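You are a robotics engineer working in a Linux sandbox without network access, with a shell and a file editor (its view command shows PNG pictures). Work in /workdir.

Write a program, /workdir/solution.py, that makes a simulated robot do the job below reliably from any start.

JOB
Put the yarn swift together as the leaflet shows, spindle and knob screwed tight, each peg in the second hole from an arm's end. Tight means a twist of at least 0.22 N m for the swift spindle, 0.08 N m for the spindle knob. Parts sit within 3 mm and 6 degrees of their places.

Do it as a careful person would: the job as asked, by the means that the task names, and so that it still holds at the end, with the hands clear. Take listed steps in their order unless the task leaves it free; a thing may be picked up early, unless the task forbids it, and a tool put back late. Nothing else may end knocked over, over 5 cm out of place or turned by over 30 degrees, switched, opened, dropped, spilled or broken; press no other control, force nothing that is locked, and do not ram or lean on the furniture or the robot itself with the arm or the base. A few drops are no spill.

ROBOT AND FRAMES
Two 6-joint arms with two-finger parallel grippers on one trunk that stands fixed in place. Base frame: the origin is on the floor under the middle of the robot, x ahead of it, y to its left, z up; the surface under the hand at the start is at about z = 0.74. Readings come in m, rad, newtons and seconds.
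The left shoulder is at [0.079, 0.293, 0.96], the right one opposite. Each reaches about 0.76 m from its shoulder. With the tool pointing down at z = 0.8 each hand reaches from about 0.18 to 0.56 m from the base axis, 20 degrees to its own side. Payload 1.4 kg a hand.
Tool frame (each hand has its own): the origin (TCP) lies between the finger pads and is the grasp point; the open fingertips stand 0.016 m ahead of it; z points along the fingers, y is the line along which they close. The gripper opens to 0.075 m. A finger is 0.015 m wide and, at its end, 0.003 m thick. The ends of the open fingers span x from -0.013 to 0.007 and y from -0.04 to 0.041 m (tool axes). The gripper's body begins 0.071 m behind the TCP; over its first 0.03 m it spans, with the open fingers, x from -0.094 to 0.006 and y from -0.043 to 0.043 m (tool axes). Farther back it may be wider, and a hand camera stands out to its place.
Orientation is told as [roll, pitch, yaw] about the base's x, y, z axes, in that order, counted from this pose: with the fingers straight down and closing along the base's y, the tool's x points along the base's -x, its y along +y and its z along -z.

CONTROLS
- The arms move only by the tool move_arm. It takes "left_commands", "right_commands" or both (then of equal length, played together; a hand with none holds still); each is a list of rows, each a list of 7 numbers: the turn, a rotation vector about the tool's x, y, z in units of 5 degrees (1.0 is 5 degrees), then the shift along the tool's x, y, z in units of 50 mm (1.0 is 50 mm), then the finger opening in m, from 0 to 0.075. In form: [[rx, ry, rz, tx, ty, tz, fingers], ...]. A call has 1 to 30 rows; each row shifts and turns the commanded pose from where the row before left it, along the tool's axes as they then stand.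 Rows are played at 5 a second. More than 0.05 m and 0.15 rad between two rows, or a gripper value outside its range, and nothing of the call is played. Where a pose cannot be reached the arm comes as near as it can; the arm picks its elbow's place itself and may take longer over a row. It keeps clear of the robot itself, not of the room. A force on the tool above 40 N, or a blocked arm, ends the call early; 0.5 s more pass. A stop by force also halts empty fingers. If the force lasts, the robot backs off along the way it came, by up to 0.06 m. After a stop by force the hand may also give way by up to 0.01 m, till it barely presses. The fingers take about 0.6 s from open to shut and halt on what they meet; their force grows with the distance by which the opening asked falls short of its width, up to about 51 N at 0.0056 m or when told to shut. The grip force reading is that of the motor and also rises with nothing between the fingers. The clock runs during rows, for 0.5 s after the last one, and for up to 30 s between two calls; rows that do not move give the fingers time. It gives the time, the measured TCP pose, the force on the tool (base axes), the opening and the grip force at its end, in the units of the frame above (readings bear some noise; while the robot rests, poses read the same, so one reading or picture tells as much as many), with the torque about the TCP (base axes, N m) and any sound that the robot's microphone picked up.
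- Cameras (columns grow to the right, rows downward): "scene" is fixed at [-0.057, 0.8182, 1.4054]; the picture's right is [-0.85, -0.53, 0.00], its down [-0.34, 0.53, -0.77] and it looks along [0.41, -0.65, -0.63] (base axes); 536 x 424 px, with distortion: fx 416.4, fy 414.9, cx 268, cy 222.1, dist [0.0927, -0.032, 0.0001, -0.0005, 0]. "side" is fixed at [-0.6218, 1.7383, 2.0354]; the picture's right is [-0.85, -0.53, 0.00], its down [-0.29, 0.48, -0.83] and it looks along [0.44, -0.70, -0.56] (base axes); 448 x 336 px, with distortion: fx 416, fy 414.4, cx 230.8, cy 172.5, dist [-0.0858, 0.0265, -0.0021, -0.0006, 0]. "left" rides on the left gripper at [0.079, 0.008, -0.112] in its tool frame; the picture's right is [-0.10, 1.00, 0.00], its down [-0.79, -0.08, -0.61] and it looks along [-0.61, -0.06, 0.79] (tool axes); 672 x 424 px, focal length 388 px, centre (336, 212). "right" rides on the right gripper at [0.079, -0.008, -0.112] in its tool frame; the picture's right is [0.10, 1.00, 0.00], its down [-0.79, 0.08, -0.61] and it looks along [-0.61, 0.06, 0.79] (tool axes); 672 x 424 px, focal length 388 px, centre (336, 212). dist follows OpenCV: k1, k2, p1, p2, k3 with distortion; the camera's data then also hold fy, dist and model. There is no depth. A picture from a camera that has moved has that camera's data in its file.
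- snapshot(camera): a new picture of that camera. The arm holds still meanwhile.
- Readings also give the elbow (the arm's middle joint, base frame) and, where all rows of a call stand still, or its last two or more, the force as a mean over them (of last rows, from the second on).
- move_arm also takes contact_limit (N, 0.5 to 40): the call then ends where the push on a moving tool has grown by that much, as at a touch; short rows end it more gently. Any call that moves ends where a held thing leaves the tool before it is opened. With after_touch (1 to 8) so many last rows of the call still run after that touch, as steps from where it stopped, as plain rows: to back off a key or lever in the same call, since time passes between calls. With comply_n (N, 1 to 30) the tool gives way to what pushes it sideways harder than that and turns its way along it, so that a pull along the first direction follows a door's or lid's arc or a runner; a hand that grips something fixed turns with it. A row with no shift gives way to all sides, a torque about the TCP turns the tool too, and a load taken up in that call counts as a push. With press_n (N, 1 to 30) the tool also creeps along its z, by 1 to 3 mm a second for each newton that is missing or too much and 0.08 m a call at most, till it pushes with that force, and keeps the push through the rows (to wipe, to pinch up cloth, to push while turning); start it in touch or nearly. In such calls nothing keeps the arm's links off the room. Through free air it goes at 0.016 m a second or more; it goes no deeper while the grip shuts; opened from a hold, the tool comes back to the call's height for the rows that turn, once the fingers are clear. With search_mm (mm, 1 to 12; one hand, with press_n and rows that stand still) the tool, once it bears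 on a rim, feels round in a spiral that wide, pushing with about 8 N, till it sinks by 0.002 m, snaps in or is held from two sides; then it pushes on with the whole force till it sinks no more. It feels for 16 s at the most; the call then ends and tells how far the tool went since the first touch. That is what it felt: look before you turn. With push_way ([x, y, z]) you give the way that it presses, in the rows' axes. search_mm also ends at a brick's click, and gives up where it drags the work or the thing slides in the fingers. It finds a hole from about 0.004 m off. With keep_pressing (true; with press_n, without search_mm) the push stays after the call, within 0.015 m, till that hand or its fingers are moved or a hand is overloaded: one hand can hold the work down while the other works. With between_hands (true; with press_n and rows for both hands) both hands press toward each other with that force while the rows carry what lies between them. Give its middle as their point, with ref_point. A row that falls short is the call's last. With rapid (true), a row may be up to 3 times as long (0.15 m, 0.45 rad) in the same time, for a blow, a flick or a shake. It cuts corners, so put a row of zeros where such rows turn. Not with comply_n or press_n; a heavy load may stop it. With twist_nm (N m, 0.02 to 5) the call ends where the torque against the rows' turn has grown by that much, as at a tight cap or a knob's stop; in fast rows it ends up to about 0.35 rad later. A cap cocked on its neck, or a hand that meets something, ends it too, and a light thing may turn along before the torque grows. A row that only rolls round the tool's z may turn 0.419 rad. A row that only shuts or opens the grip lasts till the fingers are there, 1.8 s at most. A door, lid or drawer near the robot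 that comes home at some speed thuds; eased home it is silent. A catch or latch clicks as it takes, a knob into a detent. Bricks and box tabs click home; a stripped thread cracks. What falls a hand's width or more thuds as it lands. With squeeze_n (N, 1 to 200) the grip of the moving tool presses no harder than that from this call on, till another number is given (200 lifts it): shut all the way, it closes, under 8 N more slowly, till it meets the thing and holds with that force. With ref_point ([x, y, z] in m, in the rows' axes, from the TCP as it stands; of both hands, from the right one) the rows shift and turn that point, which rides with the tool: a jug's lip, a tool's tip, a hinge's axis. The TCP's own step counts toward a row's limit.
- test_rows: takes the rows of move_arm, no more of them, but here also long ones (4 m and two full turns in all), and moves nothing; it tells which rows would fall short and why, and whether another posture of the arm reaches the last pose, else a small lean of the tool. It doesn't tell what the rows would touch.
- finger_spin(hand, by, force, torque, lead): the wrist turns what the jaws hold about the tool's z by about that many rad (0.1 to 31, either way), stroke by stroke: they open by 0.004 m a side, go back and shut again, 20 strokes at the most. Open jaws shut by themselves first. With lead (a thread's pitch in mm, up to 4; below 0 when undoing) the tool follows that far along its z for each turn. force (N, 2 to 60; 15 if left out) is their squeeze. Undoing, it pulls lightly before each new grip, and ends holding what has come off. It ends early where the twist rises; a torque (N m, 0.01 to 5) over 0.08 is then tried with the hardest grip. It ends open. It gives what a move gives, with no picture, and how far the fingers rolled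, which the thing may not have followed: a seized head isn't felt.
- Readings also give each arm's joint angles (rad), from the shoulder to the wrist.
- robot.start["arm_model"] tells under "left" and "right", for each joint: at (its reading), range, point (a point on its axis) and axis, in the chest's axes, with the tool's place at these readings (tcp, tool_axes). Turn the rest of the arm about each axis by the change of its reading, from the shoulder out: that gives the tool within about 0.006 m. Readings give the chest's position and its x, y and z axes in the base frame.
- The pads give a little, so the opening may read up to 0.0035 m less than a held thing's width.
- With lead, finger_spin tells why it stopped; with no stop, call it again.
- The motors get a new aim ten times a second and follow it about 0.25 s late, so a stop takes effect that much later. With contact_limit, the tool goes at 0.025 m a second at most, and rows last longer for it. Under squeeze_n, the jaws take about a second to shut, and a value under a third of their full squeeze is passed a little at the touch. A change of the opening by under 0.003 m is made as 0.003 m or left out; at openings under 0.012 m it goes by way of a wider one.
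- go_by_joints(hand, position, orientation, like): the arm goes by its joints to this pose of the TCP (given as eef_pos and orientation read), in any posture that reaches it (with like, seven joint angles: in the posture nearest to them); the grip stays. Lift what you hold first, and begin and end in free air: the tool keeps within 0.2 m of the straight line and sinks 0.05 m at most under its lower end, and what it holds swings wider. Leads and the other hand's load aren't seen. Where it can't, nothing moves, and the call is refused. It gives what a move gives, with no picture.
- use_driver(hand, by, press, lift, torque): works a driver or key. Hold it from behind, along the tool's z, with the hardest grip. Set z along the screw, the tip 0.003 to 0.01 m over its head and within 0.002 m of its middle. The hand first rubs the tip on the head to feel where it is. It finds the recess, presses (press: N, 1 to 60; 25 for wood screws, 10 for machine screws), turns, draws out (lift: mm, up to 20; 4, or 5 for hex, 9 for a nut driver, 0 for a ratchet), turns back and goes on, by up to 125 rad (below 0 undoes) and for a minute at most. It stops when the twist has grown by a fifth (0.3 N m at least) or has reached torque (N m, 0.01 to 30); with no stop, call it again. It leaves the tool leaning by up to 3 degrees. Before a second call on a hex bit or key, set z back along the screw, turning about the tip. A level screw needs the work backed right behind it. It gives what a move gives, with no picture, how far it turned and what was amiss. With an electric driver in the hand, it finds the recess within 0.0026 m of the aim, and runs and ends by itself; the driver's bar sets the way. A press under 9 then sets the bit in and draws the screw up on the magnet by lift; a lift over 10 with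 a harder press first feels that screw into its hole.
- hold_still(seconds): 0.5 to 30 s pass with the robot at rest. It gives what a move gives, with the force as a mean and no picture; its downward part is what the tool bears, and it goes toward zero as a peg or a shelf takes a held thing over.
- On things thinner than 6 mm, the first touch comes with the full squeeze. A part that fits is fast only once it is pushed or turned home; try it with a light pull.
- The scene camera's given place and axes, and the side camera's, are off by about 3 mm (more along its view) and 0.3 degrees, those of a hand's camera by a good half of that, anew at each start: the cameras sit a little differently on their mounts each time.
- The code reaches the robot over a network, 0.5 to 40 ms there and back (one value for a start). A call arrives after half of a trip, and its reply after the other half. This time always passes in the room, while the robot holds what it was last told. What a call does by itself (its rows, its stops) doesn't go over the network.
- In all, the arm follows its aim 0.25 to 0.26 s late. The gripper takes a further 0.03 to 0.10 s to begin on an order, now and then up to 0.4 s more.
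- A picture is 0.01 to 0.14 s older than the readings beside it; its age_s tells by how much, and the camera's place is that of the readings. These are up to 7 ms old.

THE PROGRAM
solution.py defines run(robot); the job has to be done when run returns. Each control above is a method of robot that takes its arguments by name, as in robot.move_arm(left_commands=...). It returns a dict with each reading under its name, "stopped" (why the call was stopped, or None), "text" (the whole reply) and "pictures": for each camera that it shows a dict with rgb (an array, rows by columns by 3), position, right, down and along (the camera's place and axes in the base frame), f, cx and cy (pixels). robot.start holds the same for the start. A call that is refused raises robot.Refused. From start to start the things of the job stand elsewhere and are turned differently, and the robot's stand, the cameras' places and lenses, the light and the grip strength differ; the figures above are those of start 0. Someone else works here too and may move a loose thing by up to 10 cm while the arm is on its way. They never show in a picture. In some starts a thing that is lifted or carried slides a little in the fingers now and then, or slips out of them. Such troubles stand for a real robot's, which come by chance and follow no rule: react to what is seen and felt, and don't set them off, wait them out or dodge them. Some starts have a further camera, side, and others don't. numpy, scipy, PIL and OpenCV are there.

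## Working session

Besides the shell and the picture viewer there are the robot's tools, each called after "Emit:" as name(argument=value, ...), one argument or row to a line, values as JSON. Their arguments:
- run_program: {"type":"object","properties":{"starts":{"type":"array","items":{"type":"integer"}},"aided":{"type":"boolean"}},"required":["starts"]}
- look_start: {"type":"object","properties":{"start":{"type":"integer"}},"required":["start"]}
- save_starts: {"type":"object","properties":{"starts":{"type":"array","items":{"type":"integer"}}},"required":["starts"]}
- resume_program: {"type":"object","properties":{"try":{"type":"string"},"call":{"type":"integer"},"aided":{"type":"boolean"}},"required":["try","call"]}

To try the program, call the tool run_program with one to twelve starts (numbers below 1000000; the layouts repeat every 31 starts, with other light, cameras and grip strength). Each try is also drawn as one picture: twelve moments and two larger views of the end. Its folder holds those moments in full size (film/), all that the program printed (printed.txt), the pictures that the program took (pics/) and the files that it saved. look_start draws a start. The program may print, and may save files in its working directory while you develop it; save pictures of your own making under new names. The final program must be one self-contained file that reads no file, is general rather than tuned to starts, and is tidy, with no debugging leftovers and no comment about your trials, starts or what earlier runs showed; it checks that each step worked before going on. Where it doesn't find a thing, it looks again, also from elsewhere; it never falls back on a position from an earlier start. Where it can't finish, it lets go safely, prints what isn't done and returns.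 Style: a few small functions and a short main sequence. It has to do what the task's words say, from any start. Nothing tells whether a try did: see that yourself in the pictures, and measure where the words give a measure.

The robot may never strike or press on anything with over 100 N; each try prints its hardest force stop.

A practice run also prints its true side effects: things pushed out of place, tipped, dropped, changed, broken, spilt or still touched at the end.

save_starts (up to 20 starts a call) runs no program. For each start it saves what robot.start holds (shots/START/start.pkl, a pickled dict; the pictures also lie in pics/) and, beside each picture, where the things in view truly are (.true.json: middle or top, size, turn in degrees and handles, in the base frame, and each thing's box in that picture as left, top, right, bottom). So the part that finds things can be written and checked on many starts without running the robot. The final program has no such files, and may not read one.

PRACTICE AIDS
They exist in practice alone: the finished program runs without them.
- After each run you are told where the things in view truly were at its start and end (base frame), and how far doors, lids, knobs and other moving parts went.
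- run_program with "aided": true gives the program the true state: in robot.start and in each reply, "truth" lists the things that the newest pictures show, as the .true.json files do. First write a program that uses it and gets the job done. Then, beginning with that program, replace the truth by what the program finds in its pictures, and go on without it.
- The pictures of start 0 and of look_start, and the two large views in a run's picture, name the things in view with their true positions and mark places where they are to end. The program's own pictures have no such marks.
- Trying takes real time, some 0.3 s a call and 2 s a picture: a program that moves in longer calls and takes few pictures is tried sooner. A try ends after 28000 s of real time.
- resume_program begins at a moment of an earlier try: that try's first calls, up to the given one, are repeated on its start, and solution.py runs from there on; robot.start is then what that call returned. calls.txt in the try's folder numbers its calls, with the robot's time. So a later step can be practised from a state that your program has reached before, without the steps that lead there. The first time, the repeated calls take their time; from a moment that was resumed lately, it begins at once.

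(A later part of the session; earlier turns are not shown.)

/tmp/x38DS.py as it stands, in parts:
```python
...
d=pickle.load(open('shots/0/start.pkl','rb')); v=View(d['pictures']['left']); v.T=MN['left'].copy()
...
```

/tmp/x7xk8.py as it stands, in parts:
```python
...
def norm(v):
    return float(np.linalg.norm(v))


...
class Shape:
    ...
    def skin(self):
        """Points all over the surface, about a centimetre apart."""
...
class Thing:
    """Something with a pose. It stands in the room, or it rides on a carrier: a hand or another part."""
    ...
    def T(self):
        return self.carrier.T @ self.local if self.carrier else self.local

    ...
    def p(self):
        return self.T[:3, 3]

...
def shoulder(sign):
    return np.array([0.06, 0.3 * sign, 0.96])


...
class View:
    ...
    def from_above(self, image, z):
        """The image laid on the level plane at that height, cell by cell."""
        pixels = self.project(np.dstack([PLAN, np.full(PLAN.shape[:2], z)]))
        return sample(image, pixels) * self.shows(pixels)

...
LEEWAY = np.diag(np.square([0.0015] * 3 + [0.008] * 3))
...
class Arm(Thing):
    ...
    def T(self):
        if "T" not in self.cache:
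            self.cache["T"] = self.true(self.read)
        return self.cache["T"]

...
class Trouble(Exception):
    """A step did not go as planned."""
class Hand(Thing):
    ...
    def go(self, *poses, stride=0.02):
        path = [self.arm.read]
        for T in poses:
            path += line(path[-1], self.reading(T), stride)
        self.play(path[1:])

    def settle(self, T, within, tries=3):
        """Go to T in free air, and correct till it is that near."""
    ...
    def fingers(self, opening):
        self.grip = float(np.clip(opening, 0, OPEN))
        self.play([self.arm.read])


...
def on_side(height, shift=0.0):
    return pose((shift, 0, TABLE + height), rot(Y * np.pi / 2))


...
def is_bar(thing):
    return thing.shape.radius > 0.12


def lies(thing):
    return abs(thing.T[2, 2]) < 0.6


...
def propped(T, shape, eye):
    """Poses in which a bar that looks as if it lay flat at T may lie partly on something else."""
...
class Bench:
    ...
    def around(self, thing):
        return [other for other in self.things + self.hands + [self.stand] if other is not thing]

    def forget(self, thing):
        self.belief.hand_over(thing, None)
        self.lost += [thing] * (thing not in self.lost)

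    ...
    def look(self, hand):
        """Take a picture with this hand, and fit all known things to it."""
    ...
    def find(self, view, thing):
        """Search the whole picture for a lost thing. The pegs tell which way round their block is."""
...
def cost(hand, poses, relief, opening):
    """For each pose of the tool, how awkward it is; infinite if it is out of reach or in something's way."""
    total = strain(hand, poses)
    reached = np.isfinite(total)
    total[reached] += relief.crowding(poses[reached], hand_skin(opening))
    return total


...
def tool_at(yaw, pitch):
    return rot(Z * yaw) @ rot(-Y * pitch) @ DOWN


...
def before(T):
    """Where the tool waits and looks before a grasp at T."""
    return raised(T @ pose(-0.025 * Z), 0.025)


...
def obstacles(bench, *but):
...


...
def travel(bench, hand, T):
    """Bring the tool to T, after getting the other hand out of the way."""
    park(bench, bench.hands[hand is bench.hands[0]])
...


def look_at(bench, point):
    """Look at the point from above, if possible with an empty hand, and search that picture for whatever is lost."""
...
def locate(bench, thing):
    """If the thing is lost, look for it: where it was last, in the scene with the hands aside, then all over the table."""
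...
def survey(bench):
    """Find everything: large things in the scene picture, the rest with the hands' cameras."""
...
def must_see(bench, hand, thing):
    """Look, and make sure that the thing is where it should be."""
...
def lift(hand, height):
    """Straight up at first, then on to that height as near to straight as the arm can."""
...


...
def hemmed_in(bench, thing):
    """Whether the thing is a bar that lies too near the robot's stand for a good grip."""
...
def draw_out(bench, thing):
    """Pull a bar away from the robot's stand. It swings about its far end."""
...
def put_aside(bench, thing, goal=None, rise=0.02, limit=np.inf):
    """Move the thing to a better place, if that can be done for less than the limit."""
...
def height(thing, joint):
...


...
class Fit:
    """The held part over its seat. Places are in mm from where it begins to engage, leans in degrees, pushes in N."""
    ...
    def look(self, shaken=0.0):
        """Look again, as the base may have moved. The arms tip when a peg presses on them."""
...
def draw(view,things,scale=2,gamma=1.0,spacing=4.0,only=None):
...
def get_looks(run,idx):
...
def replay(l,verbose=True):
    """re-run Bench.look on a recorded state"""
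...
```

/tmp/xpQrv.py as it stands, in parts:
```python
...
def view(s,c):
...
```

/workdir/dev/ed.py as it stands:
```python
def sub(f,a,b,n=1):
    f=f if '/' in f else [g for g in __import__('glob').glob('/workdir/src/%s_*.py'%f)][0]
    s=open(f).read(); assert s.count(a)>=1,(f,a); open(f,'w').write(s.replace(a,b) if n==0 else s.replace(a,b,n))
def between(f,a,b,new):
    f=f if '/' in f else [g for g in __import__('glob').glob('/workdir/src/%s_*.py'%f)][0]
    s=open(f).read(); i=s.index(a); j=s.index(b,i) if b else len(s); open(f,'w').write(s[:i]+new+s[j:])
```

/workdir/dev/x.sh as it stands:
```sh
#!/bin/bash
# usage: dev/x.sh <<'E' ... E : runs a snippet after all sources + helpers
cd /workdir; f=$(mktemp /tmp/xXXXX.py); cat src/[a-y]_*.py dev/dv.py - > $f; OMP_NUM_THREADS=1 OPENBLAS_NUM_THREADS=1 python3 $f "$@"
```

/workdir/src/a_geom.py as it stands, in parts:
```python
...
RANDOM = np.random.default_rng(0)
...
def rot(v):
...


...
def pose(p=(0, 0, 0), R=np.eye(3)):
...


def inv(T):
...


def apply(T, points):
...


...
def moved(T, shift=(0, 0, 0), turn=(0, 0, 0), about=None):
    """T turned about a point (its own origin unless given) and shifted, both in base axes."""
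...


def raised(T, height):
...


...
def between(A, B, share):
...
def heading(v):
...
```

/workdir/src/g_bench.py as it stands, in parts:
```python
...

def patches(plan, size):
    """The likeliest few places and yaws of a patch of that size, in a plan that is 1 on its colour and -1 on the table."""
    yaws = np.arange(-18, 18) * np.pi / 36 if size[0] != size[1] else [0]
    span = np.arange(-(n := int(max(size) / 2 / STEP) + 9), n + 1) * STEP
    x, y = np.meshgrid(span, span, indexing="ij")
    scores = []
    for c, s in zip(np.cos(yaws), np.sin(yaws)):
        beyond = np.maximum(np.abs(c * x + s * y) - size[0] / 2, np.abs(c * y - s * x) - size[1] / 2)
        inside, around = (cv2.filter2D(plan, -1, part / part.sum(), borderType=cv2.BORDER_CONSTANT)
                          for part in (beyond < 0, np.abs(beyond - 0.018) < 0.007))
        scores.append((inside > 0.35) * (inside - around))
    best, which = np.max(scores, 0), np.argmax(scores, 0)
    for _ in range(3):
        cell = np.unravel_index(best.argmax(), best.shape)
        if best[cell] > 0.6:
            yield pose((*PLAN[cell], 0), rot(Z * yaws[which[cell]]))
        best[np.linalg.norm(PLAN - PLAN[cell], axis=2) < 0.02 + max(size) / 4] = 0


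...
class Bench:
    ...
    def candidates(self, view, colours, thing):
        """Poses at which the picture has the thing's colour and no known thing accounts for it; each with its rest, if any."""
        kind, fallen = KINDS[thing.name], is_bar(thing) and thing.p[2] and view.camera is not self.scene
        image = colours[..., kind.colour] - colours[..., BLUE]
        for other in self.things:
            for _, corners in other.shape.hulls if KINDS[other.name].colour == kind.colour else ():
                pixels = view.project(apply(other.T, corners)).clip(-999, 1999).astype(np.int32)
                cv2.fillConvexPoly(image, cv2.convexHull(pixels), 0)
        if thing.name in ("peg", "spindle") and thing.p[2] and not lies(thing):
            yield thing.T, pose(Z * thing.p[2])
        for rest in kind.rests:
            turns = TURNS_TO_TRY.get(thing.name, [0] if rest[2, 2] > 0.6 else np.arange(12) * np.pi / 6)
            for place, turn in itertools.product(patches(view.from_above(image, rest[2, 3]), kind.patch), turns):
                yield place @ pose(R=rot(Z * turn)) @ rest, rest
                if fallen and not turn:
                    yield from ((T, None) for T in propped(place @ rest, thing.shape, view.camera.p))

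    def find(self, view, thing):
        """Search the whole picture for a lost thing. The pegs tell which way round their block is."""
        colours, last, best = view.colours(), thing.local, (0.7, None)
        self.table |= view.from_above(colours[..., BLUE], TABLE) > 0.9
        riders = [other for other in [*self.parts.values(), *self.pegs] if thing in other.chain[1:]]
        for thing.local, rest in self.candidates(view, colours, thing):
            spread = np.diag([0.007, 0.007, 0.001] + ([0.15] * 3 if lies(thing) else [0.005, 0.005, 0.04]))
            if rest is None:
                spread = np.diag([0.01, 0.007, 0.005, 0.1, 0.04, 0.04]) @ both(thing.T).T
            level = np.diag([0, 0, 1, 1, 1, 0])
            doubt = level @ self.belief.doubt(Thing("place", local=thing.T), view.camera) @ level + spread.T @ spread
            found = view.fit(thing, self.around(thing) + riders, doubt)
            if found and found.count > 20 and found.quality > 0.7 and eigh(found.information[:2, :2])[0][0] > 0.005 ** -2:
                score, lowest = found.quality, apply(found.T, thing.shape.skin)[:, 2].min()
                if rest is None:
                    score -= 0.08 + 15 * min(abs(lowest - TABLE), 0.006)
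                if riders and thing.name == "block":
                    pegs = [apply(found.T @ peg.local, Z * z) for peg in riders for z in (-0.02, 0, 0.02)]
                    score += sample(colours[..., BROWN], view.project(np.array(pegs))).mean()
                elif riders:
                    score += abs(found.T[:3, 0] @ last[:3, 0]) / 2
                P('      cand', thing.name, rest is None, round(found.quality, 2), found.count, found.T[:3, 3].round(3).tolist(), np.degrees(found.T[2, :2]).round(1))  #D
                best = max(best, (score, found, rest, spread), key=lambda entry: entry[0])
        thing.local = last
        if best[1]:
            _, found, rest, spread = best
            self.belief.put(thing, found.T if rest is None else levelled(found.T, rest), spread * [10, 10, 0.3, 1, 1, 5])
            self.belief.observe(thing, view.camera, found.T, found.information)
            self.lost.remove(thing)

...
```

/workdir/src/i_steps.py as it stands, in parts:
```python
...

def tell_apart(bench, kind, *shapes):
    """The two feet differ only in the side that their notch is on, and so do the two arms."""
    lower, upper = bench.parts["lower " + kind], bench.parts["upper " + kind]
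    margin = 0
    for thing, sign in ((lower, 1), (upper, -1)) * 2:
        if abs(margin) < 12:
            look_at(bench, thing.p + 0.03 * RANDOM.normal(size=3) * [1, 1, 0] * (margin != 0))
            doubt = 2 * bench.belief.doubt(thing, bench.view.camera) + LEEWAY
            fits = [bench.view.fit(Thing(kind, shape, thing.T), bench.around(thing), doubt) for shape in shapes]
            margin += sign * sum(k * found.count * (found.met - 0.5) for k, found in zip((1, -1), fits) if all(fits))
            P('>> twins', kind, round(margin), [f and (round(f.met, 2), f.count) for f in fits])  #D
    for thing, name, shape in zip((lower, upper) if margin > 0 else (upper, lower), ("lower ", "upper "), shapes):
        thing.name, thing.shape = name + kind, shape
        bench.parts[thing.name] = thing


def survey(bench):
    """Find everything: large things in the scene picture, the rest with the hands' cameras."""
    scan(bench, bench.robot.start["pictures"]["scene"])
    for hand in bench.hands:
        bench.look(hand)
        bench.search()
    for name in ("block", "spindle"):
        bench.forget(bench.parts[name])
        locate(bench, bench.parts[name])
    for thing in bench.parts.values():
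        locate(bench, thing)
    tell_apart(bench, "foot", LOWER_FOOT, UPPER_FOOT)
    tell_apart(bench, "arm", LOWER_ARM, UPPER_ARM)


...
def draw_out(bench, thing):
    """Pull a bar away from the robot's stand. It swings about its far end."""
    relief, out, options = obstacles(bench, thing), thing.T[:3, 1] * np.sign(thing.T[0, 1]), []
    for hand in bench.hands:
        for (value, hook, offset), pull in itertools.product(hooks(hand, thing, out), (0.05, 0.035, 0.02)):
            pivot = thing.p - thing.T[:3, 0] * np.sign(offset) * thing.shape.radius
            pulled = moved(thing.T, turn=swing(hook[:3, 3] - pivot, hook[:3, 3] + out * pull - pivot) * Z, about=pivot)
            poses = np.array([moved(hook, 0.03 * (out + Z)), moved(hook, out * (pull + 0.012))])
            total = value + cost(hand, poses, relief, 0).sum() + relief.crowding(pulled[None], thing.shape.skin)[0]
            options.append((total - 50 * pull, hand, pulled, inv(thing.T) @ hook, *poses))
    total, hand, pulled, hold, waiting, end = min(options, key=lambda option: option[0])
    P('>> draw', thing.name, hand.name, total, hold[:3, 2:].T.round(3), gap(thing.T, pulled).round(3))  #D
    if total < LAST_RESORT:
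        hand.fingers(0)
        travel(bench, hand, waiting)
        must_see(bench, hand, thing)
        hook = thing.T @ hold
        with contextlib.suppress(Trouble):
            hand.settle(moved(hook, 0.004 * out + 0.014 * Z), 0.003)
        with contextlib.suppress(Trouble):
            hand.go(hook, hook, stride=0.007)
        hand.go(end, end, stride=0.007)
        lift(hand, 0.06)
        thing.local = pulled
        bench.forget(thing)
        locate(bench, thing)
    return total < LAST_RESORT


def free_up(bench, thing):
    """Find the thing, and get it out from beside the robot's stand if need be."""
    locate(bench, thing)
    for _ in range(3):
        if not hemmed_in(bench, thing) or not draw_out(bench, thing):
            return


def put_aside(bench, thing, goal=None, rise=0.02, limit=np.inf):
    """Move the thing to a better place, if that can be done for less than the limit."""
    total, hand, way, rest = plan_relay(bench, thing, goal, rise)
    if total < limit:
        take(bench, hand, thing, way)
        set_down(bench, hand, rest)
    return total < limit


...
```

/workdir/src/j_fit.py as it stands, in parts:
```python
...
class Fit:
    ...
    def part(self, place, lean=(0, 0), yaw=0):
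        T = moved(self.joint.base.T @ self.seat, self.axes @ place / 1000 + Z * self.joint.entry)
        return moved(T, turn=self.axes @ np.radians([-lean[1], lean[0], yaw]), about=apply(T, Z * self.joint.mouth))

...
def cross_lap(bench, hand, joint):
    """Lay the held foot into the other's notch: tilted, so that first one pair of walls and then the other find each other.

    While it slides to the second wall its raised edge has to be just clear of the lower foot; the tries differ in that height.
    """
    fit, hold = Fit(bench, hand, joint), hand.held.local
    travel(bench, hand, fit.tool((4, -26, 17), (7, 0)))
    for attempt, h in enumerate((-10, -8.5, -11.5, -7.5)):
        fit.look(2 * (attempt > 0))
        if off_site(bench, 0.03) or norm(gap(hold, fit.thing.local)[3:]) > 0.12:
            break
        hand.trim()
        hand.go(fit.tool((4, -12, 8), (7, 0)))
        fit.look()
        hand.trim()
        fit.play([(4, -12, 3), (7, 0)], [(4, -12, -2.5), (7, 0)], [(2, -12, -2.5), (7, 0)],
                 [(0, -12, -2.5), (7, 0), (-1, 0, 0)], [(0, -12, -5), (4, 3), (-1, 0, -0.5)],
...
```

View /workdir/m.png

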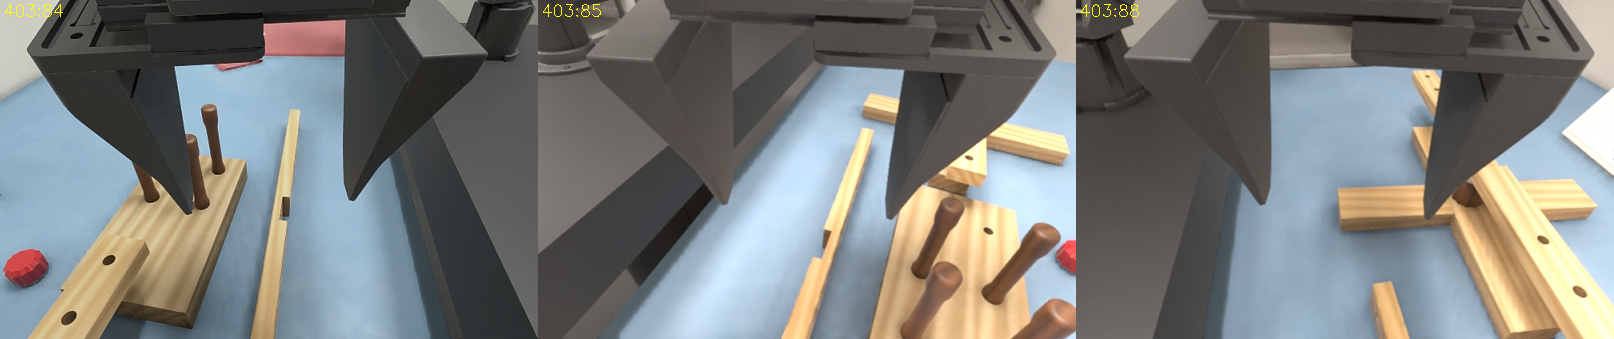

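```bash
cd /workdir; for s in 408 396; do echo == $s; a=$(grep -n "PLAN upper foot" runs/042_start$s/log.txt | head -1 | cut -d: -f1); b=$(grep -n "upper foot left off" runs/042_start$s/log.txt | head -1 | cut -d: -f1); sed -n "${a},${b}p" runs/042_start$s/log.txt | grep -v "^   #\|checkpoint\|cand" | cut -c1-140; done
```

```text
== 408
PLAN upper foot 1.7 left [0.   0.3  0.05 0.04 0.  ]
 look 14 left Larm Ufoot
 look 15 left Ufoot(0,-1,-1|0.2) Larm
 look 16 left Larm Ufoot
>> fit upper foot left 0.29 [0.06 0.63 1.9  0.52 1.87 1.3 ]
 look 17 left Lfoot(-1,-1,0|0.1) Ufoot Larm
 look 18 left Lfoot(1,2,1|0.2) Ufoot Larm
>> lap1 -10 [  0.9  -5.5 -10. ]
 look 19 left Lfoot! Ufoot Larm Lfoot!
>> lap2 [  0.5   9.5 -11.4]
 look 20 left Lfoot(-9,2,0|0.1) Ufoot Larm
 look 21 left Lfoot Ufoot Larm
>> lap1 -8.5 [ 1.1 -5.8 -7.4]
 look 22 left Lfoot(1,-2,0|0.1) Ufoot Larm
>> lap2 [  1.6  18.8 -10.8]
 look 23 left Lfoot(-5,2,0|0.3) Ufoot Larm
 look 24 left Lfoot Ufoot Larm
>> lap1 -11.5 [-0.  -7.6 -7.1]
 look 25 left Lfoot(-2,-2,-0|0.1) Ufoot Larm
>> lap2 [  1.9  10.6 -11.1]
 look 26 left Lfoot(0,2,-0|0.3) Ufoot Larm
 look 27 left Lfoot Ufoot Larm
>> lap1 -7.5 [ 0.2 -9.7 -7.1]
 look 28 left Lfoot(-1,-2,-0|0.1) Ufoot Larm
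>> lap2 [  1.6  16.7 -10.5]
 look 29 left Ufoot(-0,0,-2|2.2)
 look 30 left Ufoot
TROUBLE mount the feet do not go into each other
PLAN upper foot 1.6 left [0.   0.3  0.05 0.04 0.  ]
 look 31 left Ufoot(-1,0,-0|0.2)
 look 32 left Ufoot
 look 33 left Ufoot
>> fit upper foot left 0.3 [0.06 0.59 1.97 0.5  1.87 1.32]
 look 34 left Lfoot(-4,-0,1|0.7) Ufoot Larm(1,1,-1|0.3)
 look 35 left Lfoot Ufoot Larm
>> lap1 -10 [ 1.4 -8.  -8.8]
 look 36 left Lfoot! Larm Ufoot Lfoot!
>> lap2 [  0.5  12.1 -12.9]
 look 37 left Lfoot(-10,3,-1|1.3) Ufoot Larm
 look 38 left Lfoot(-2,0,-0|0.4) Ufoot Larm(1,1,-0|0.1)
>> lap1 -8.5 [ 0.  -7.7 -7.9]
 look 39 left Lfoot(-0,-3,-0|0.2) Larm Ufoot
>> lap2 [  1.9  19.7 -10.6]
 look 40 left Lfoot(-4,1,1|0.1) Ufoot Larm
 look 41 left Ufoot
 look 42 left Ufoot Lfoot.
TROUBLE mount the feet do not go into each other
>> site 1.8 1476 [0.42 0.24] 165
PLAN lower foot 0.5 left [3.14 0.15 0.   0.04 0.  ]
 look 43 left Lfoot(-0,2,-1|0.8) spindle(1,0,0|1.0) block ring Ufoot
 look 44 left Lfoot ring block spindle
 look 45 left Lfoot spindle(0,0,1|1.6) ring block Ufoot
 look 46 left Lfoot spindle(-1,-1,-0|1.4) block
 look 47 left Lfoot(-2,-1,0|0.2) spindle block
PLAN upper foot 1.6 left [0.   0.3  0.05 0.04 0.  ]
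 look 48 left Ufoot(0,-2,-0|0.2) Lfoot
 look 49 left Ufoot Lfoot.
TROUBLE mount the left arm was stopped: stopped in row 4 (left hand): the held thing left the tool; the commanded pose is now the measured o
 look 50 left Lfoot(0,1,-1|0.1) knob spindle block ring.
   found upper foot [0.426, 0.422, 0.752] 
PLAN upper foot 3.3 left [ 0.    0.   -0.05  0.04  0.  ]
 look 51 left Lfoot Ufoot
 look 52 left Ufoot Lfoot
 look 53 left Lfoot(-0,-1,1|0.1) Ufoot
>> fit upper foot left 0.0 [0.19 0.65 1.92 0.55 1.58 1.45]
 look 54 left Lfoot Larm Ufoot(-0,-0,-5|4.5) ring Uarm
 look 55 left Lfoot Larm Ufoot ring Uarm
>> lap1 -10 [-1.5 -9.3 -5.8]
 look 56 left Lfoot Ufoot ring Larm knob.
>> lap2 [ -0.6   0.1 -20.5]
 look 57 left Lfoot Ufoot Larm ring knob(0,-0,0|1.4)
>> upper foot left off [-0.   0.1  0.5] tilt [-0.2  0. ] yaw 0.0 true [0.429, 0.237, 0.752] y-105 est-true [ 0.6 -0.4  0.2]
== 396
PLAN upper foot 5.6 left [ 3.14  0.6   0.04  0.04 -0.18]
 look 24 left Ufoot(-1,-0,-2|0.2)
 look 25 left Ufoot(-0,1,0|0.2)
 look 26 left Ufoot(0,3,-2|0.2)
>> fit upper foot left 0.6 [ 0.1   0.47  2.25  0.05  1.05 -0.83]
 look 27 left Lfoot(-1,1,-1|0.1) Ufoot Uarm block spindle ring knob peg peg. peg. peg.
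 look 28 left Lfoot(0,1,0|0.2) Ufoot Uarm(1,-0,0|0.1) spindle block ring knob peg. peg. peg. peg.
>> lap1 -10 [ -0.3  -7.8 -10.5]
 look 29 left Lfoot! Ufoot(0,1,3|5.1) Uarm(-2,-0,-1|0.2) spindle block ring knob peg peg. Lfoot!
>> lap2 [ 2.1 11.3 -9.4]
 look 30 left Lfoot(8,6,0|0.4) Uarm(0,-0,1|0.1) Ufoot block spindle ring knob peg peg peg peg.
 look 31 left Lfoot Uarm Ufoot spindle block ring knob peg peg
>> lap1 -8.5 [-0.6 -9.  -8.1]
 look 32 left Lfoot! Ufoot(0,-1,5|6.3) Uarm(-2,0,-1|0.4) spindle block ring peg knob peg. Lfoot!
>> lap2 [ 1.4  1.5 -8.9]
 look 33 left Lfoot(-2,4,-1|0.4) Uarm Ufoot spindle block ring knob peg peg
 look 34 left Uarm(-2,0,-2|0.2) Ufoot(-0,-0,-1|1.8)
 look 35 left Uarm(2,1,0|0.5) Ufoot(-1,4,-0|0.2)
TROUBLE mount the feet do not go into each other
PLAN upper foot 2.1 left [3.14 0.45 0.04 0.04 0.  ]
 look 36 left Uarm Ufoot(-1,1,0|0.1)
 look 37 left Uarm Ufoot
 look 38 left Uarm(0,-1,1|0.2) Ufoot(0,-1,1|0.1)
>> fit upper foot left 0.45 [ 0.11  0.58  2.04  0.26  1.16 -0.87]
 look 39 left Lfoot! Ufoot Uarm(2,0,-0|0.1) spindle(0,1,0|0.1) ring block knob Lfoot!
TROUBLE mount the lower foot is not where it was
 look 40 left Lfoot(-16,-7,-0|0.3) Uarm(2,1,-0|0.2) Larm Ufoot block ring. knob. spindle
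>> fit upper foot left 0.44 [ 0.14  0.54  2.11  0.22  1.17 -0.84]
 look 41 left Lfoot(-1,-1,1|0.2) Ufoot spindle Uarm ring block knob
 look 42 left Lfoot Ufoot spindle(1,1,1|0.2) Uarm ring block knob
>> lap1 -10 [-0.6 -8.8 -6.1]
 look 43 left Lfoot(-0,1,0|0.2) Ufoot Uarm(-1,0,0|0.1) spindle(-0,-1,-0|0.1) ring block
>> lap2 [  0.7   0.2 -21.1]
 look 44 left Lfoot Uarm Ufoot spindle block ring peg peg. knob.
>> upper foot left off [ 0.  -0.1  0.2] tilt [ 0.1 -0. ] yaw -0.1 true [0.404, 0.253, 0.752] y120 est-true [ 3.   3.1 -0.2]
```

```bash
cd /workdir; for f in runs/04[12]_start*/log.txt; do echo -n "$(echo $f | cut -c6-17) "; grep "PLAN upper foot\|lap1\|lap2" $f | grep -v relay | sed 's/PLAN upper foot [0-9.]* //; s/>> lap1/|/; s/>> lap2/>/; s/  */ /g' | tr '\n' ' ' | cut -c1-230; echo; done; grep -m3 -n "move_arm" runs/042_start408/calls.txt | cut -c1-300
```

```text
041_start364 left [3.14 0.3 0.05 0.04 0. ] | -10 [-1.8 -9. -5.9] > [ 0.8 0. -21.3] 

041_start376 left [0. 0.45 0.05 0.04 0. ] | -10 [-0.5 -9.3 -9.3] > [ 0.7 0.9 -19.5] 

041_start378 left [0. 0.3 0.04 0.04 0. ] | -10 [ -1. -10.2 -7.2] > [ 0.9 0. -21.6] 

041_start380 left [0. 0.3 0.05 0.04 0. ] | -10 [-1. -9.2 -8.2] > [ 0.7 0.2 -21.4] 

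041_start382 left [0. 0.3 0.05 0.04 0. ] | -10 [-1. -8.6 -6.5] > [ 0.4 2.4 -20.6] 

041_start386 left [0. 0.3 0.05 0.04 0. ] left [0. 0.3 0.05 0.04 0. ] | -10 [-1.2 -9.9 -7.5] > [ -0.7 0.3 -18.4] 

041_start387 left [3.14 0.3 0.04 0.04 0. ] | -10 [ 0.2 -11.1 -7.7] > [ 0.6 0. -21.2] 

041_start389 left [0. 0.3 0.04 0.04 0. ] | -10 [-1.9 -9.2 -7.8] > [ 0.7 0. -21.3] 

041_start392 left [0. 0.3 0.05 0.04 0. ] | -10 [-0.8 -8. -6.4] > [ -1.1 0.9 -19.3] 

041_start396 left [ 3.14 0.6 0.04 0.04 -0.18] | -10 [ 0.3 -8. -11.8] > [-2. 1.2 -9.7] | -8.5 [-0.9 -6.9 -6.5] > [ 0.9 1.5 -7.1] | -11.5 [ 2.3 -9.6 -4.5] > [ 5.6 17.1 -8.6] | -7.5 [ 0.6 -7.5 -3.8] > [ 2.7 20.3 -8.4] left [3.14 0.6 0.04 0.04 0. 

041_start397 left [0. 0.3 0.04 0.04 0. ] left [0. 0.3 0.04 0.04 0. ] | -10 [-1.2 -7.3 -8.6] > [ -0.2 0.1 -20. ] 

041_start399 left [0. 0.6 0.04 0.04 0. ] | -10 [ 0.5 -9.1 -10.7] > [ 1.2 -0.1 -21.1] 

042_start364 left [3.14 0.3 0.05 0.04 0. ] | -10 [ -0.6 -11.8 -5.8] > [ 0.5 0.5 -20.3] 

042_start376 left [0. 0.45 0.05 0.04 0. ] | -10 [ 0.5 -7.8 -7.4] > [ 0.7 0.3 -21.1] 

042_start396 left [ 3.14 0.6 0.04 0.04 -0.18] | -10 [ -0.3 -7.8 -10.5] > [ 2.1 11.3 -9.4] | -8.5 [-0.6 -9. -8.1] > [ 1.4 1.5 -8.9] left [3.14 0.45 0.04 0.04 0. ] | -10 [-0.6 -8.8 -6.1] > [ 0.7 0.2 -21.1] 

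042_start403 left [0. 0.3 0.05 0.04 0. ] | -10 [-2.3 -8.5 -6.2] > [ 1.3 1.1 -10.4] | -8.5 [ 0.5 -9.4 -9. ] > [ -1.4 0.5 -19.8] 

042_start404 left [0. 0.3 0.04 0.04 0. ] | -10 [-0.8 -9.3 -7.3] > [ 1.2 0.2 -21.5] 

042_start405 left [0. 0.3 0.05 0.04 0. ] | -10 [-1.5 -7.2 -5. ] > [ -0.2 0.3 -20.2] 

042_start406 left [0. 0.3 0.04 0.04 0. ] | -10 [ 0. -8.1 -6.8] > [ 1. 1.2 -20.5] 

042_start408 left [0. 0.3 0.05 0.04 0. ] | -10 [ 0.9 -5.5 -10. ] > [ 0.5 9.5 -11.4] | -8.5 [ 1.1 -5.8 -7.4] > [ 1.6 18.8 -10.8] | -11.5 [-0. -7.6 -7.1] > [ 1.9 10.6 -11.1] | -7.5 [ 0.2 -9.7 -7.1] > [ 1.6 16.7 -10.5] left [0. 0.3 0.05 0.04 0. ]

042_start410 left [0. 0.3 0.05 0.04 0. ] | -10 [ 0.7 -6.6 -7.8] > [ -0.4 1.1 -20. ] 

042_start412 left [0. 0.3 0.04 0.04 0. ] | -10 [ -1.6 -10.3 -6.7] > [ 1.1 1.6 -10.2] | -8.5 [-0.5 -9.3 -6.5] > [ 0.8 16.2 -9.7] | -11.5 [ -1.1 -11. -6.8] > [ 0.7 0.4 -20.4] 

042_start414 left [3.14 0.3 0.05 0.04 0. ] | -10 [-0.9 -9.6 -6.7] > [ -1.5 1.2 -18.6] 

042_start415 left [0. 0.3 0.05 0.04 0. ] | -10 [-1.1 -6.8 -6.8] > [ 0.1 0.2 -20.7] 

3:3 11.9 s move_arm
4:4 15.5 s move_arm
6:6 18.5 s move_arm
```

```bash
cd /workdir; cat dev/res.sh; n=$(grep -n "lap1" runs/042_start408/log.txt | head -1 | cut -d: -f1); sed -n "$((n-5)),$((n+16))p" runs/042_start408/log.txt | cut -c1-150; grep -n "checkpoint step1 " runs/042_start408/log.txt; grep -n -A12 "^def sprung" src/d_kin.py
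```

```text
#!/bin/bash
# usage: dev/res.sh "RUN_startS:cp:first:last ..." [extra.py]: dev build that goes on from that checkpoint with steps first..last-1; prints the call numbers
cd /workdir; cat > /tmp/res_extra.py <<X
def run(robot):
    r,cp,a,b=[r.split(':') for r in "$1".split() if 'start%d:'%START in r][0]
    B=restore(robot,'/workdir/runs/%s/cp_%s.pkl'%(r,cp))
    for h in B.hands:
        if not hasattr(h,'width'): h.width=GRIPS[h.held.name].width if h.held else 0
    if 'trouble' in cp: recover(B)
    for k,step in list(enumerate(steps(B)))[int(a):int(b)]:
        try: persist(B,*step[1:])
        except Trouble: print('FAILED',step[0]); return
        checkpoint(B,'step%d'%(k+1))
X
dev/build.sh /tmp/res_extra.py $2; for r in $1; do IFS=: read a b c <<< "$r"; echo $a $(grep "checkpoint $b " runs/$a/log.txt); done
   #50 102.5s l 10r  [0.4552, 0.2829, 0.7929] F [0.4, 0.2, -1.4] M [0.09, -0.02, 0.01] g 0.0438 60 
 look 17 left Lfoot(-1,-1,0|0.1) Ufoot Larm
   #52 103.5s l 1r  [0.4405, 0.2874, 0.78] F [2.4, 0.2, -1.7] M [0.11, 0.0, 0.02] g 0.0438 60 
 look 18 left Lfoot(1,2,1|0.2) Ufoot Larm
   #54 105.8s l 8r  [0.4337, 0.2877, 0.7734] F [2.5, -0.3, -1.9] M [0.02, 0.01, 0.03] g 0.0438 60 
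>> lap1 -10 [  0.9  -5.5 -10. ]
   #55 108.0s l 8r  [0.4203, 0.2908, 0.7707] F [-3.0, 0.2, 5.7] M [-0.13, 0.16, -0.04] g 0.0438 60 
 look 19 left Lfoot! Ufoot Larm Lfoot!
>> lap2 [  0.5   9.5 -11.4]
   #57 110.6s l 5r  [0.456, 0.288, 0.7941] F [-2.5, -0.5, -1.6] M [0.12, -0.01, -0.02] g 0.0438 60 
 look 20 left Lfoot(-9,2,0|0.1) Ufoot Larm
   #59 111.9s l 2r  [0.4331, 0.2907, 0.7826] F [2.2, 0.7, -1.4] M [0.08, -0.01, 0.01] g 0.0438 60 
 look 21 left Lfoot Ufoot Larm
   #61 114.2s l 8r  [0.4251, 0.2902, 0.7759] F [1.1, -0.4, -0.5] M [0.09, 0.01, 0.03] g 0.0438 60 
>> lap1 -8.5 [ 1.1 -5.8 -7.4]
   #62 116.4s l 8r  [0.4048, 0.2946, 0.7714] F [-4.0, 0.6, 7.0] M [-0.14, -0.07, -0.07] g 0.0438 60 
 look 22 left Lfoot(1,-2,0|0.1) Ufoot Larm
>> lap2 [  1.6  18.8 -10.8]
   #64 118.8s l 6r  [0.4481, 0.2869, 0.7969] F [-2.8, 0.3, -0.1] M [0.1, -0.07, 0.03] g 0.0438 60 
 look 23 left Lfoot(-5,2,0|0.3) Ufoot Larm
   #66 120.1s l 2r  [0.4285, 0.2907, 0.7804] F [-0.8, -0.8, -2.0] M [0.1, -0.07, 0.02] g 0.0438 60 
 look 24 left Lfoot Ufoot Larm
88:== checkpoint step1 call 40 t 88
47:def sprung(sign, T, wrench):
48-    """The joints are springs: this is the command under which the tool, held at T, exerts that force and torque."""
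49-    q = inverse(sign, T)
50-    held = forward(sign, q)[0]
51-    slopes = np.array([gap(held, forward(sign, q + step)[0]) / 1e-5 for step in 1e-5 * np.eye(6)])
52-    return forward(sign, q + slopes @ wrench / STIFFNESS)[0] @ inv(held) @ T
53-
54-
55-def slack(q):
56-    """How far the joints are from their nearest end, in rad."""
57-    return np.minimum(q - LIMITS[:, 0], LIMITS[:, 1] - q).min(-1)
58-
59-
```

```bash
cd /workdir; cat > dev/laps.py <<'E'
import re,glob,sys,numpy as np
rows=[]
for f in sorted(sum([glob.glob('runs/%s_start*/log.txt'%r) for r in sys.argv[1:]],[])):
    P=[];L=open(f).read().split('\n')
    for i,l in enumerate(L):
        m=re.match(r'   #\d+ \S+ (l|r) \S+ +\[(.*?)\] F \[(.*?)\]',l)
        if m: P.append((m[1],np.array(eval(m[2])),np.array(eval(m[3]))))
        if l.startswith('>> lap1'):
            k=len(P); v=[float(x) for x in re.findall(r'-?\d+\.?\d*',l[7:])]
            if len(v)==3: v=[-10]+v
        if l.startswith('>> lap2') and len(P)>k:
            w=[float(x) for x in re.findall(r'-?\d+\.?\d*',l[7:])]
            s,a,_=P[k-1]; d=(P[k][1]-a)[:2]; out=a[:2]-[0.06,0.3 if s=='l' else -0.3]
            rows.append((round(d@out/np.linalg.norm(d)/np.linalg.norm(out),1),f[5:17],v[0],v[2],v[3],w[1],w[2],'OK' if w[2]<-17 else 'miss'))
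for r in sorted(rows): print(*r)
E
python3 dev/laps.py 035 03[6-9] 04[0-2] | awk '{printf "%s%s", $0, (NR%2? "   ||  ":"\n")}'
```

```text
-1.0 035_start371 -10 -3.5 -11.2 0.2 -18.8 OK   ||  -1.0 042_start408 -11.5 -7.6 -7.1 10.6 -11.1 miss
-1.0 042_start408 -10.0 -8.0 -8.8 12.1 -12.9 miss   ||  -1.0 042_start408 -10.0 -5.5 -10.0 9.5 -11.4 miss
-1.0 042_start408 -8.5 -7.7 -7.9 19.7 -10.6 miss   ||  -1.0 042_start408 -8.5 -5.8 -7.4 18.8 -10.8 miss
-1.0 042_start408 -7.5 -9.7 -7.1 16.7 -10.5 miss   ||  -1.0 042_start412 -11.5 -11.0 -6.8 0.4 -20.4 OK
-1.0 042_start412 -10.0 -10.3 -6.7 1.6 -10.2 miss   ||  -1.0 042_start412 -8.5 -9.3 -6.5 16.2 -9.7 miss
-0.7 035_start342 -10 -7.7 -7.5 0.2 -18.8 OK   ||  -0.5 042_start404 -10.0 -9.3 -7.3 0.2 -21.5 OK
-0.4 035_start363 -10 -9.1 -11.0 0.1 -18.4 OK   ||  -0.4 041_start378 -10.0 -10.2 -7.2 0.0 -21.6 OK
-0.4 041_start380 -10.0 -9.2 -8.2 0.2 -21.4 OK   ||  -0.3 035_start363 -10 -8.3 -9.4 -0.1 -10.0 miss
-0.3 035_start363 -10 -7.2 -10.1 2.0 -11.0 miss   ||  -0.2 036_start363 -10 -9.3 -12.3 2.6 -10.7 miss
-0.2 036_start363 -10 -9.1 -7.4 0.1 -18.6 OK   ||  -0.1 035_start360 -10 -9.2 -8.2 -0.3 -21.4 OK
-0.1 035_start363 -10 -9.7 -12.6 0.1 -11.1 miss   ||  -0.1 035_start363 -10 -7.8 -7.7 2.8 -10.6 miss
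-0.1 036_start363 -10 -6.6 -11.6 6.7 -10.5 miss   ||  -0.1 038_start363 -10.0 -9.1 -7.2 0.1 -19.6 OK
-0.0 035_start363 -10 -9.3 -9.0 -3.4 -8.0 miss   ||  0.0 035_start363 -10 -8.4 -11.9 0.8 -11.2 miss
-0.0 035_start363 -10 -8.1 -11.7 0.5 -10.7 miss   ||  0.0 035_start363 -10 -7.7 -6.9 1.8 -10.9 miss
-0.0 035_start363 -10 -7.6 -12.8 0.8 -11.3 miss   ||  0.0 041_start387 -10.0 -11.1 -7.7 0.0 -21.2 OK
0.1 035_start355 -10 -9.8 -7.8 0.1 -20.7 OK   ||  0.1 035_start363 -10 -10.1 -10.8 0.1 -11.0 miss
0.1 035_start363 -10 -9.8 -11.4 0.2 -10.9 miss   ||  0.1 035_start363 -10 -9.3 -12.0 0.2 -11.0 miss
0.1 035_start363 -10 -9.1 -12.3 -0.7 -11.3 miss   ||  0.1 035_start363 -10 -8.7 -12.0 -1.1 -11.0 miss
0.1 035_start363 -10 -8.2 -11.8 -0.0 -11.0 miss   ||  0.1 035_start363 -10 -7.9 -6.9 4.3 -10.1 miss
0.1 035_start363 -10 -7.3 -12.9 -0.3 -10.9 miss   ||  0.1 035_start363 -10 -7.2 -11.9 1.2 -11.1 miss
0.1 035_start363 -10 -6.8 -11.7 1.1 -10.7 miss   ||  0.2 035_start363 -10 -11.7 -8.0 -5.4 -11.3 miss
0.2 035_start363 -10 -8.4 -12.3 1.6 -11.0 miss   ||  0.2 035_start363 -10 -8.4 -10.9 -2.2 -8.2 miss
0.2 035_start363 -10 -6.9 -7.7 6.5 -9.3 miss   ||  0.2 041_start364 -10.0 -9.0 -5.9 0.0 -21.3 OK
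0.2 042_start364 -10.0 -11.8 -5.8 0.5 -20.3 OK   ||  0.4 041_start382 -10.0 -8.6 -6.5 2.4 -20.6 OK
0.4 041_start386 -10.0 -9.9 -7.5 0.3 -18.4 OK   ||  0.4 041_start399 -10.0 -9.1 -10.7 -0.1 -21.1 OK
0.5 041_start376 -10.0 -9.3 -9.3 0.9 -19.5 OK   ||  0.5 041_start389 -10.0 -9.2 -7.8 0.0 -21.3 OK
0.6 035_start346 -10 -9.2 -6.7 0.1 -20.3 OK   ||  0.6 035_start354 -10 -9.9 -7.1 -0.1 -21.2 OK
0.6 042_start376 -10.0 -7.8 -7.4 0.3 -21.1 OK   ||  0.7 035_start370 -10 -8.3 -13.3 0.3 -19.8 OK
0.7 042_start406 -10.0 -8.1 -6.8 1.2 -20.5 OK   ||  0.8 041_start396 -11.5 -9.6 -4.5 17.1 -8.6 miss
0.8 041_start396 -10.0 -10.7 -10.3 0.1 -20.8 OK   ||  0.8 041_start396 -10.0 -8.0 -11.8 1.2 -9.7 miss
0.8 041_start396 -8.5 -6.9 -6.5 1.5 -7.1 miss   ||  0.8 041_start396 -7.5 -7.5 -3.8 20.3 -8.4 miss
0.8 042_start396 -10.0 -8.8 -6.1 0.2 -21.1 OK   ||  0.8 042_start396 -10.0 -7.8 -10.5 11.3 -9.4 miss
0.8 042_start396 -8.5 -9.0 -8.1 1.5 -8.9 miss   ||  0.8 042_start410 -10.0 -6.6 -7.8 1.1 -20.0 OK
0.8 042_start414 -10.0 -9.6 -6.7 1.2 -18.6 OK   ||  0.8 042_start415 -10.0 -6.8 -6.8 0.2 -20.7 OK
0.9 035_start362 -10 -10.9 -7.4 0.3 -21.1 OK   ||  0.9 035_start362 -10 -8.9 -6.6 4.2 -9.6 miss
0.9 041_start392 -10.0 -8.0 -6.4 0.9 -19.3 OK   ||  0.9 041_start397 -10.0 -7.3 -8.6 0.1 -20.0 OK
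0.9 042_start403 -8.5 -9.4 -9.0 0.5 -19.8 OK   ||  0.9 042_start405 -10.0 -7.2 -5.0 0.3 -20.2 OK
1.0 035_start343 -10 -8.0 -6.0 -0.1 -21.1 OK   ||  1.0 039_start367 -11.5 -9.6 -4.4 0.1 -16.1 miss
1.0 039_start367 -10.0 -9.4 -5.9 0.6 -20.2 OK   ||  1.0 042_start403 -10.0 -8.5 -6.2 1.1 -10.4 miss
1.0 042_start408 -10.0 -9.3 -5.8 0.1 -20.5 OK   ||  
```

```bash
cd /workdir; PYTHONPATH=dev python3 - <<'E'
from ed import *
sub('j','''        return moved(T, turn=self.axes @ np.radians([-lean[1], lean[0], yaw]), about=apply(T, Z * self.joint.mouth))''',
'''        turn = np.cross(Z, self.axes[:, :2] @ lean) + Z * yaw
        return moved(T, turn=np.radians(turn), about=apply(T, Z * self.joint.mouth))''')
sub('j','''    While it slides to the second wall its raised edge has to be just clear of the lower foot; the tries differ in that height.
    """
    fit, hold = Fit(bench, hand, joint), hand.held.local
''','''    While it slides to the second wall its raised edge has to be just clear of the lower foot; the tries differ in that height.
    It slides away from the shoulder, as the soft arm keeps its height better that way.
    """
    fit, hold = Fit(bench, hand, joint), hand.held.local
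    fit.axes[:, 1] *= np.copysign(1, fit.axes[:, 1] @ (joint.base.p - shoulder(hand.sign)))
''')
sub('g','''                    yield from ((T, None) for T in propped(place @ rest, thing.shape, view.camera.p))
''','''                    yield from ((T, None) for T in propped(place @ rest, thing.shape, view.camera.p))
        if fallen:
            rest = on_side(kind.patch[1] / 2) @ pose(R=rot(Z * np.pi / 2))
            for place in patches(view.from_above(image, rest[2, 3]), (0.02, kind.patch[0])):
                yield from ((place @ pose(R=rot(Z * turn)) @ rest, rest) for turn in (0, np.pi))
''')
sub('g','''([0.15] * 3 if lies(thing) else [0.005, 0.005, 0.04]))''','''([0.15] * 3 if lies(thing) and not is_bar(thing) else [0.005, 0.005, 0.04]))''')
sub('g','''                score, lowest = found.quality, apply(found.T, thing.shape.skin)[:, 2].min()
''','''                score, lowest = found.quality - 0.08 * on_edge(thing), apply(found.T, thing.shape.skin)[:, 2].min()
''')
sub('g','''def patches(plan, size):''','''def on_edge(thing):
    return is_bar(thing) and lies(thing)


def patches(plan, size):''')
between('i','def tell_apart(','def survey(','''def evidence(bench, thing, first, second):
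    """By how many edges a look at the thing favours the first of two guesses at it, each a shape and a pose in its frame."""
    look_at(bench, thing.p + 0.02 * RANDOM.normal(size=3) * [1, 1, 0])
    doubt = 2 * bench.belief.doubt(thing, bench.view.camera) + LEEWAY
    fits = [bench.view.fit(Thing(thing.name, shape, thing.T @ T), bench.around(thing), doubt) for shape, T in (first, second)]
    P('>> twins', thing.name, [f and (round(f.met, 2), f.count) for f in fits])  #D
    return sum(sign * found.count * (found.met - 0.5) for sign, found in zip((1, -1), fits) if all(fits))


def tell_apart(bench, kind, *shapes):
    """The two feet differ only in the side that their notch is on, and so do the two arms."""
    lower, upper = bench.parts["lower " + kind], bench.parts["upper " + kind]
    margin = 0
    for thing, sign in ((lower, 1), (upper, -1)) * 2:
        if abs(margin) < 12:
            margin += sign * evidence(bench, thing, *[(shape, pose()) for shape in shapes])
    for thing, name, shape in zip((lower, upper) if margin > 0 else (upper, lower), ("lower ", "upper "), shapes):
        thing.name, thing.shape = name + kind, shape
        bench.parts[thing.name] = thing


''')
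between('i','def free_up(','def put_aside(','''def topple(bench, thing):
    """Push a bar that stands on its edge over onto its underside. Its notch tells which side that is."""
    _, half_width, top = thing.shape.skin.max(0)
    other_way, margin = pose(Z * (top + thing.shape.skin[:, 2].min()), rot(Y * np.pi)), 0
    for _ in range(4):
        if abs(margin) < 12:
            margin += evidence(bench, thing, (thing.shape, pose()), (thing.shape, other_way))
    if margin < 0:
        thing.local = thing.local @ other_way
    relief, over, options = obstacles(bench, thing), -thing.T[:3, 2], []
    for hand, offset, turn, pitch in itertools.product(bench.hands, (-0.08, -0.04, 0.04, 0.08), (-1.57, 1.57), (0, 0.3, 0.6)):
        R = tool_at(heading(over) + turn, pitch)
        start = pose(apply(thing.T, [offset, 0, top + 0.013]) + Z * (half_width - 0.009) - 0.016 * R[:, 2], R)
        poses = np.array([before(start), start, moved(start, 0.045 * over)])
        options.append((cost(hand, poses, relief, 0).sum() + 15 * abs(offset), hand, inv(thing.T) @ start))
    total, hand, hold = min(options, key=lambda option: option[0])
    P('>> topple', thing.name, round(margin), hand.name, total, over.round(2))  #D
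    if np.isinf(total):
        raise Trouble(f"the {thing.name} can't be pushed over")
    hand.fingers(0)
    travel(bench, hand, before(thing.T @ hold))
    must_see(bench, hand, thing)
    hand.settle(raised(thing.T @ hold, 0.02), 0.003)
    hand.settle(thing.T @ hold, 0.002)
    hand.go(*[moved(thing.T @ hold, 0.045 * over)] * 2, stride=0.007)
    find_again(bench, hand, thing)


def find_again(bench, hand, thing):
    lift(hand, 0.06)
    bench.forget(thing)
    locate(bench, thing)


def free_up(bench, thing):
    """Find the thing; if need be, lay it flat and get it out from beside the robot's stand."""
    locate(bench, thing)
    for _ in range(4):
        if on_edge(thing):
            topple(bench, thing)
        elif not hemmed_in(bench, thing) or not draw_out(bench, thing):
            return


''')
sub('i','''        lift(hand, 0.06)
        thing.local = pulled
        bench.forget(thing)
        locate(bench, thing)
''','''        thing.local = pulled
        find_again(bench, hand, thing)
''')
E
grep -n -A6 "^def pose" src/a_geom.py; grep -n -A8 "^def between" dev/ed.py
dev/x.sh <<'E' 2>&1 | tail -40
P=print
for l in get_looks('042_start403',[84,85,86,88]):
    B,h=replay(l)
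    t=B.parts['upper arm']
    B.look(h); print('look'); B.find(B.view,t); print(t not in B.lost, t.p.round(3), t.T[:3,2].round(2))
E
```

```text
39:def pose(p=(0, 0, 0), R=np.eye(3)):
40-    T = np.eye(4)
41-    T[:3, :3], T[:3, 3] = R, p
42-    return T
43-
44-
45-def inv(T):
4:def between(f,a,b,new):
5-    f=f if '/' in f else [g for g in __import__('glob').glob('/workdir/src/%s_*.py'%f)][0]
6-    s=open(f).read(); i=s.index(a); j=s.index(b,i) if b else len(s); open(f,'w').write(s[:i]+new+s[j:])
look
      cand upper arm False 0.8 158 [0.297, -0.106, 0.756] [-0.  57.3]
True [ 0.3  -0.11  0.76] [1.   0.02 0.  ]
look
      cand upper arm False 0.83 154 [0.295, -0.072, 0.756] [ 0.1 57.3]
True [ 0.29 -0.07  0.76] [1.   0.02 0.  ]
look
False [ 0.31 -0.05  0.89] [ 0.03 -0.05  1.  ]
look
False [ 0.31 -0.05  0.89] [ 0.03 -0.05  1.  ]
```

```bash
cd /workdir; dev/x.sh <<'E' 2>&1 | tail -40
P=lambda *a:None
ims=[]
for l in get_looks('042_start403',[84,85]):
    B,h=replay(l)
    t=B.parts['upper arm']
    B.look(h); B.find(B.view,t); v=B.view
    ims.append(draw(v,[t],1.2,0.85)[::-1,::-1])
    s=t.local
    for k in np.arange(-0.04,0.041,0.01):
        out=[]
        for flip in (0,np.pi):
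            t.local=s@pose(X*k,rot(Y*flip))
            f=v.fit(t,B.around(t),np.diag([0.007,0.007,0.002,0.005,0.005,0.04])**2)
            out.append((round(float(f.quality),2),round(float(f.met),2),f.count,round(float(f.T[1,3]),3)))
        print(round(k,2),out)
cv2.imwrite('m.png',np.hstack(ims))
E
```

```text
-0.04 [(0.59, 0.87, 165, -0.146), (0.56, 0.84, 169, -0.145)]
-0.03 [(0.59, 0.88, 163, -0.136), (0.56, 0.85, 167, -0.135)]
-0.02 [(0.61, 0.9, 162, -0.126), (0.56, 0.84, 166, -0.125)]
-0.01 [(0.8, 0.93, 158, -0.107), (0.58, 0.86, 164, -0.114)]
0.0 [(0.8, 0.93, 158, -0.106), (0.65, 0.86, 164, -0.105)]
0.01 [(1.0, 1.0, 152, -0.075), (0.58, 0.87, 163, -0.095)]
0.02 [(1.0, 1.0, 153, -0.074), (0.68, 0.94, 159, -0.079)]
0.03 [(1.0, 1.0, 153, -0.074), (0.67, 0.93, 159, -0.075)]
0.04 [(1.0, 1.0, 152, -0.073), (0.68, 0.95, 159, -0.072)]
-0.04 [(0.39, 0.58, 144, -0.106), (0.35, 0.62, 157, -0.112)]
-0.03 [(0.35, 0.65, 149, -0.1), (0.37, 0.66, 158, -0.102)]
-0.02 [(0.83, 0.83, 152, -0.074), (0.46, 0.7, 160, -0.094)]
-0.01 [(0.82, 0.82, 151, -0.073), (0.5, 0.76, 163, -0.074)]
0.0 [(0.83, 0.83, 152, -0.073), (0.59, 0.76, 163, -0.071)]
0.01 [(0.81, 0.81, 152, -0.072), (0.5, 0.77, 163, -0.068)]
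0.02 [(0.61, 0.81, 152, -0.071), (0.48, 0.77, 164, -0.052)]
0.03 [(0.6, 0.7, 158, -0.041), (0.49, 0.76, 164, -0.046)]
0.04 [(0.7, 0.72, 159, -0.04), (0.44, 0.73, 163, -0.032)]
```

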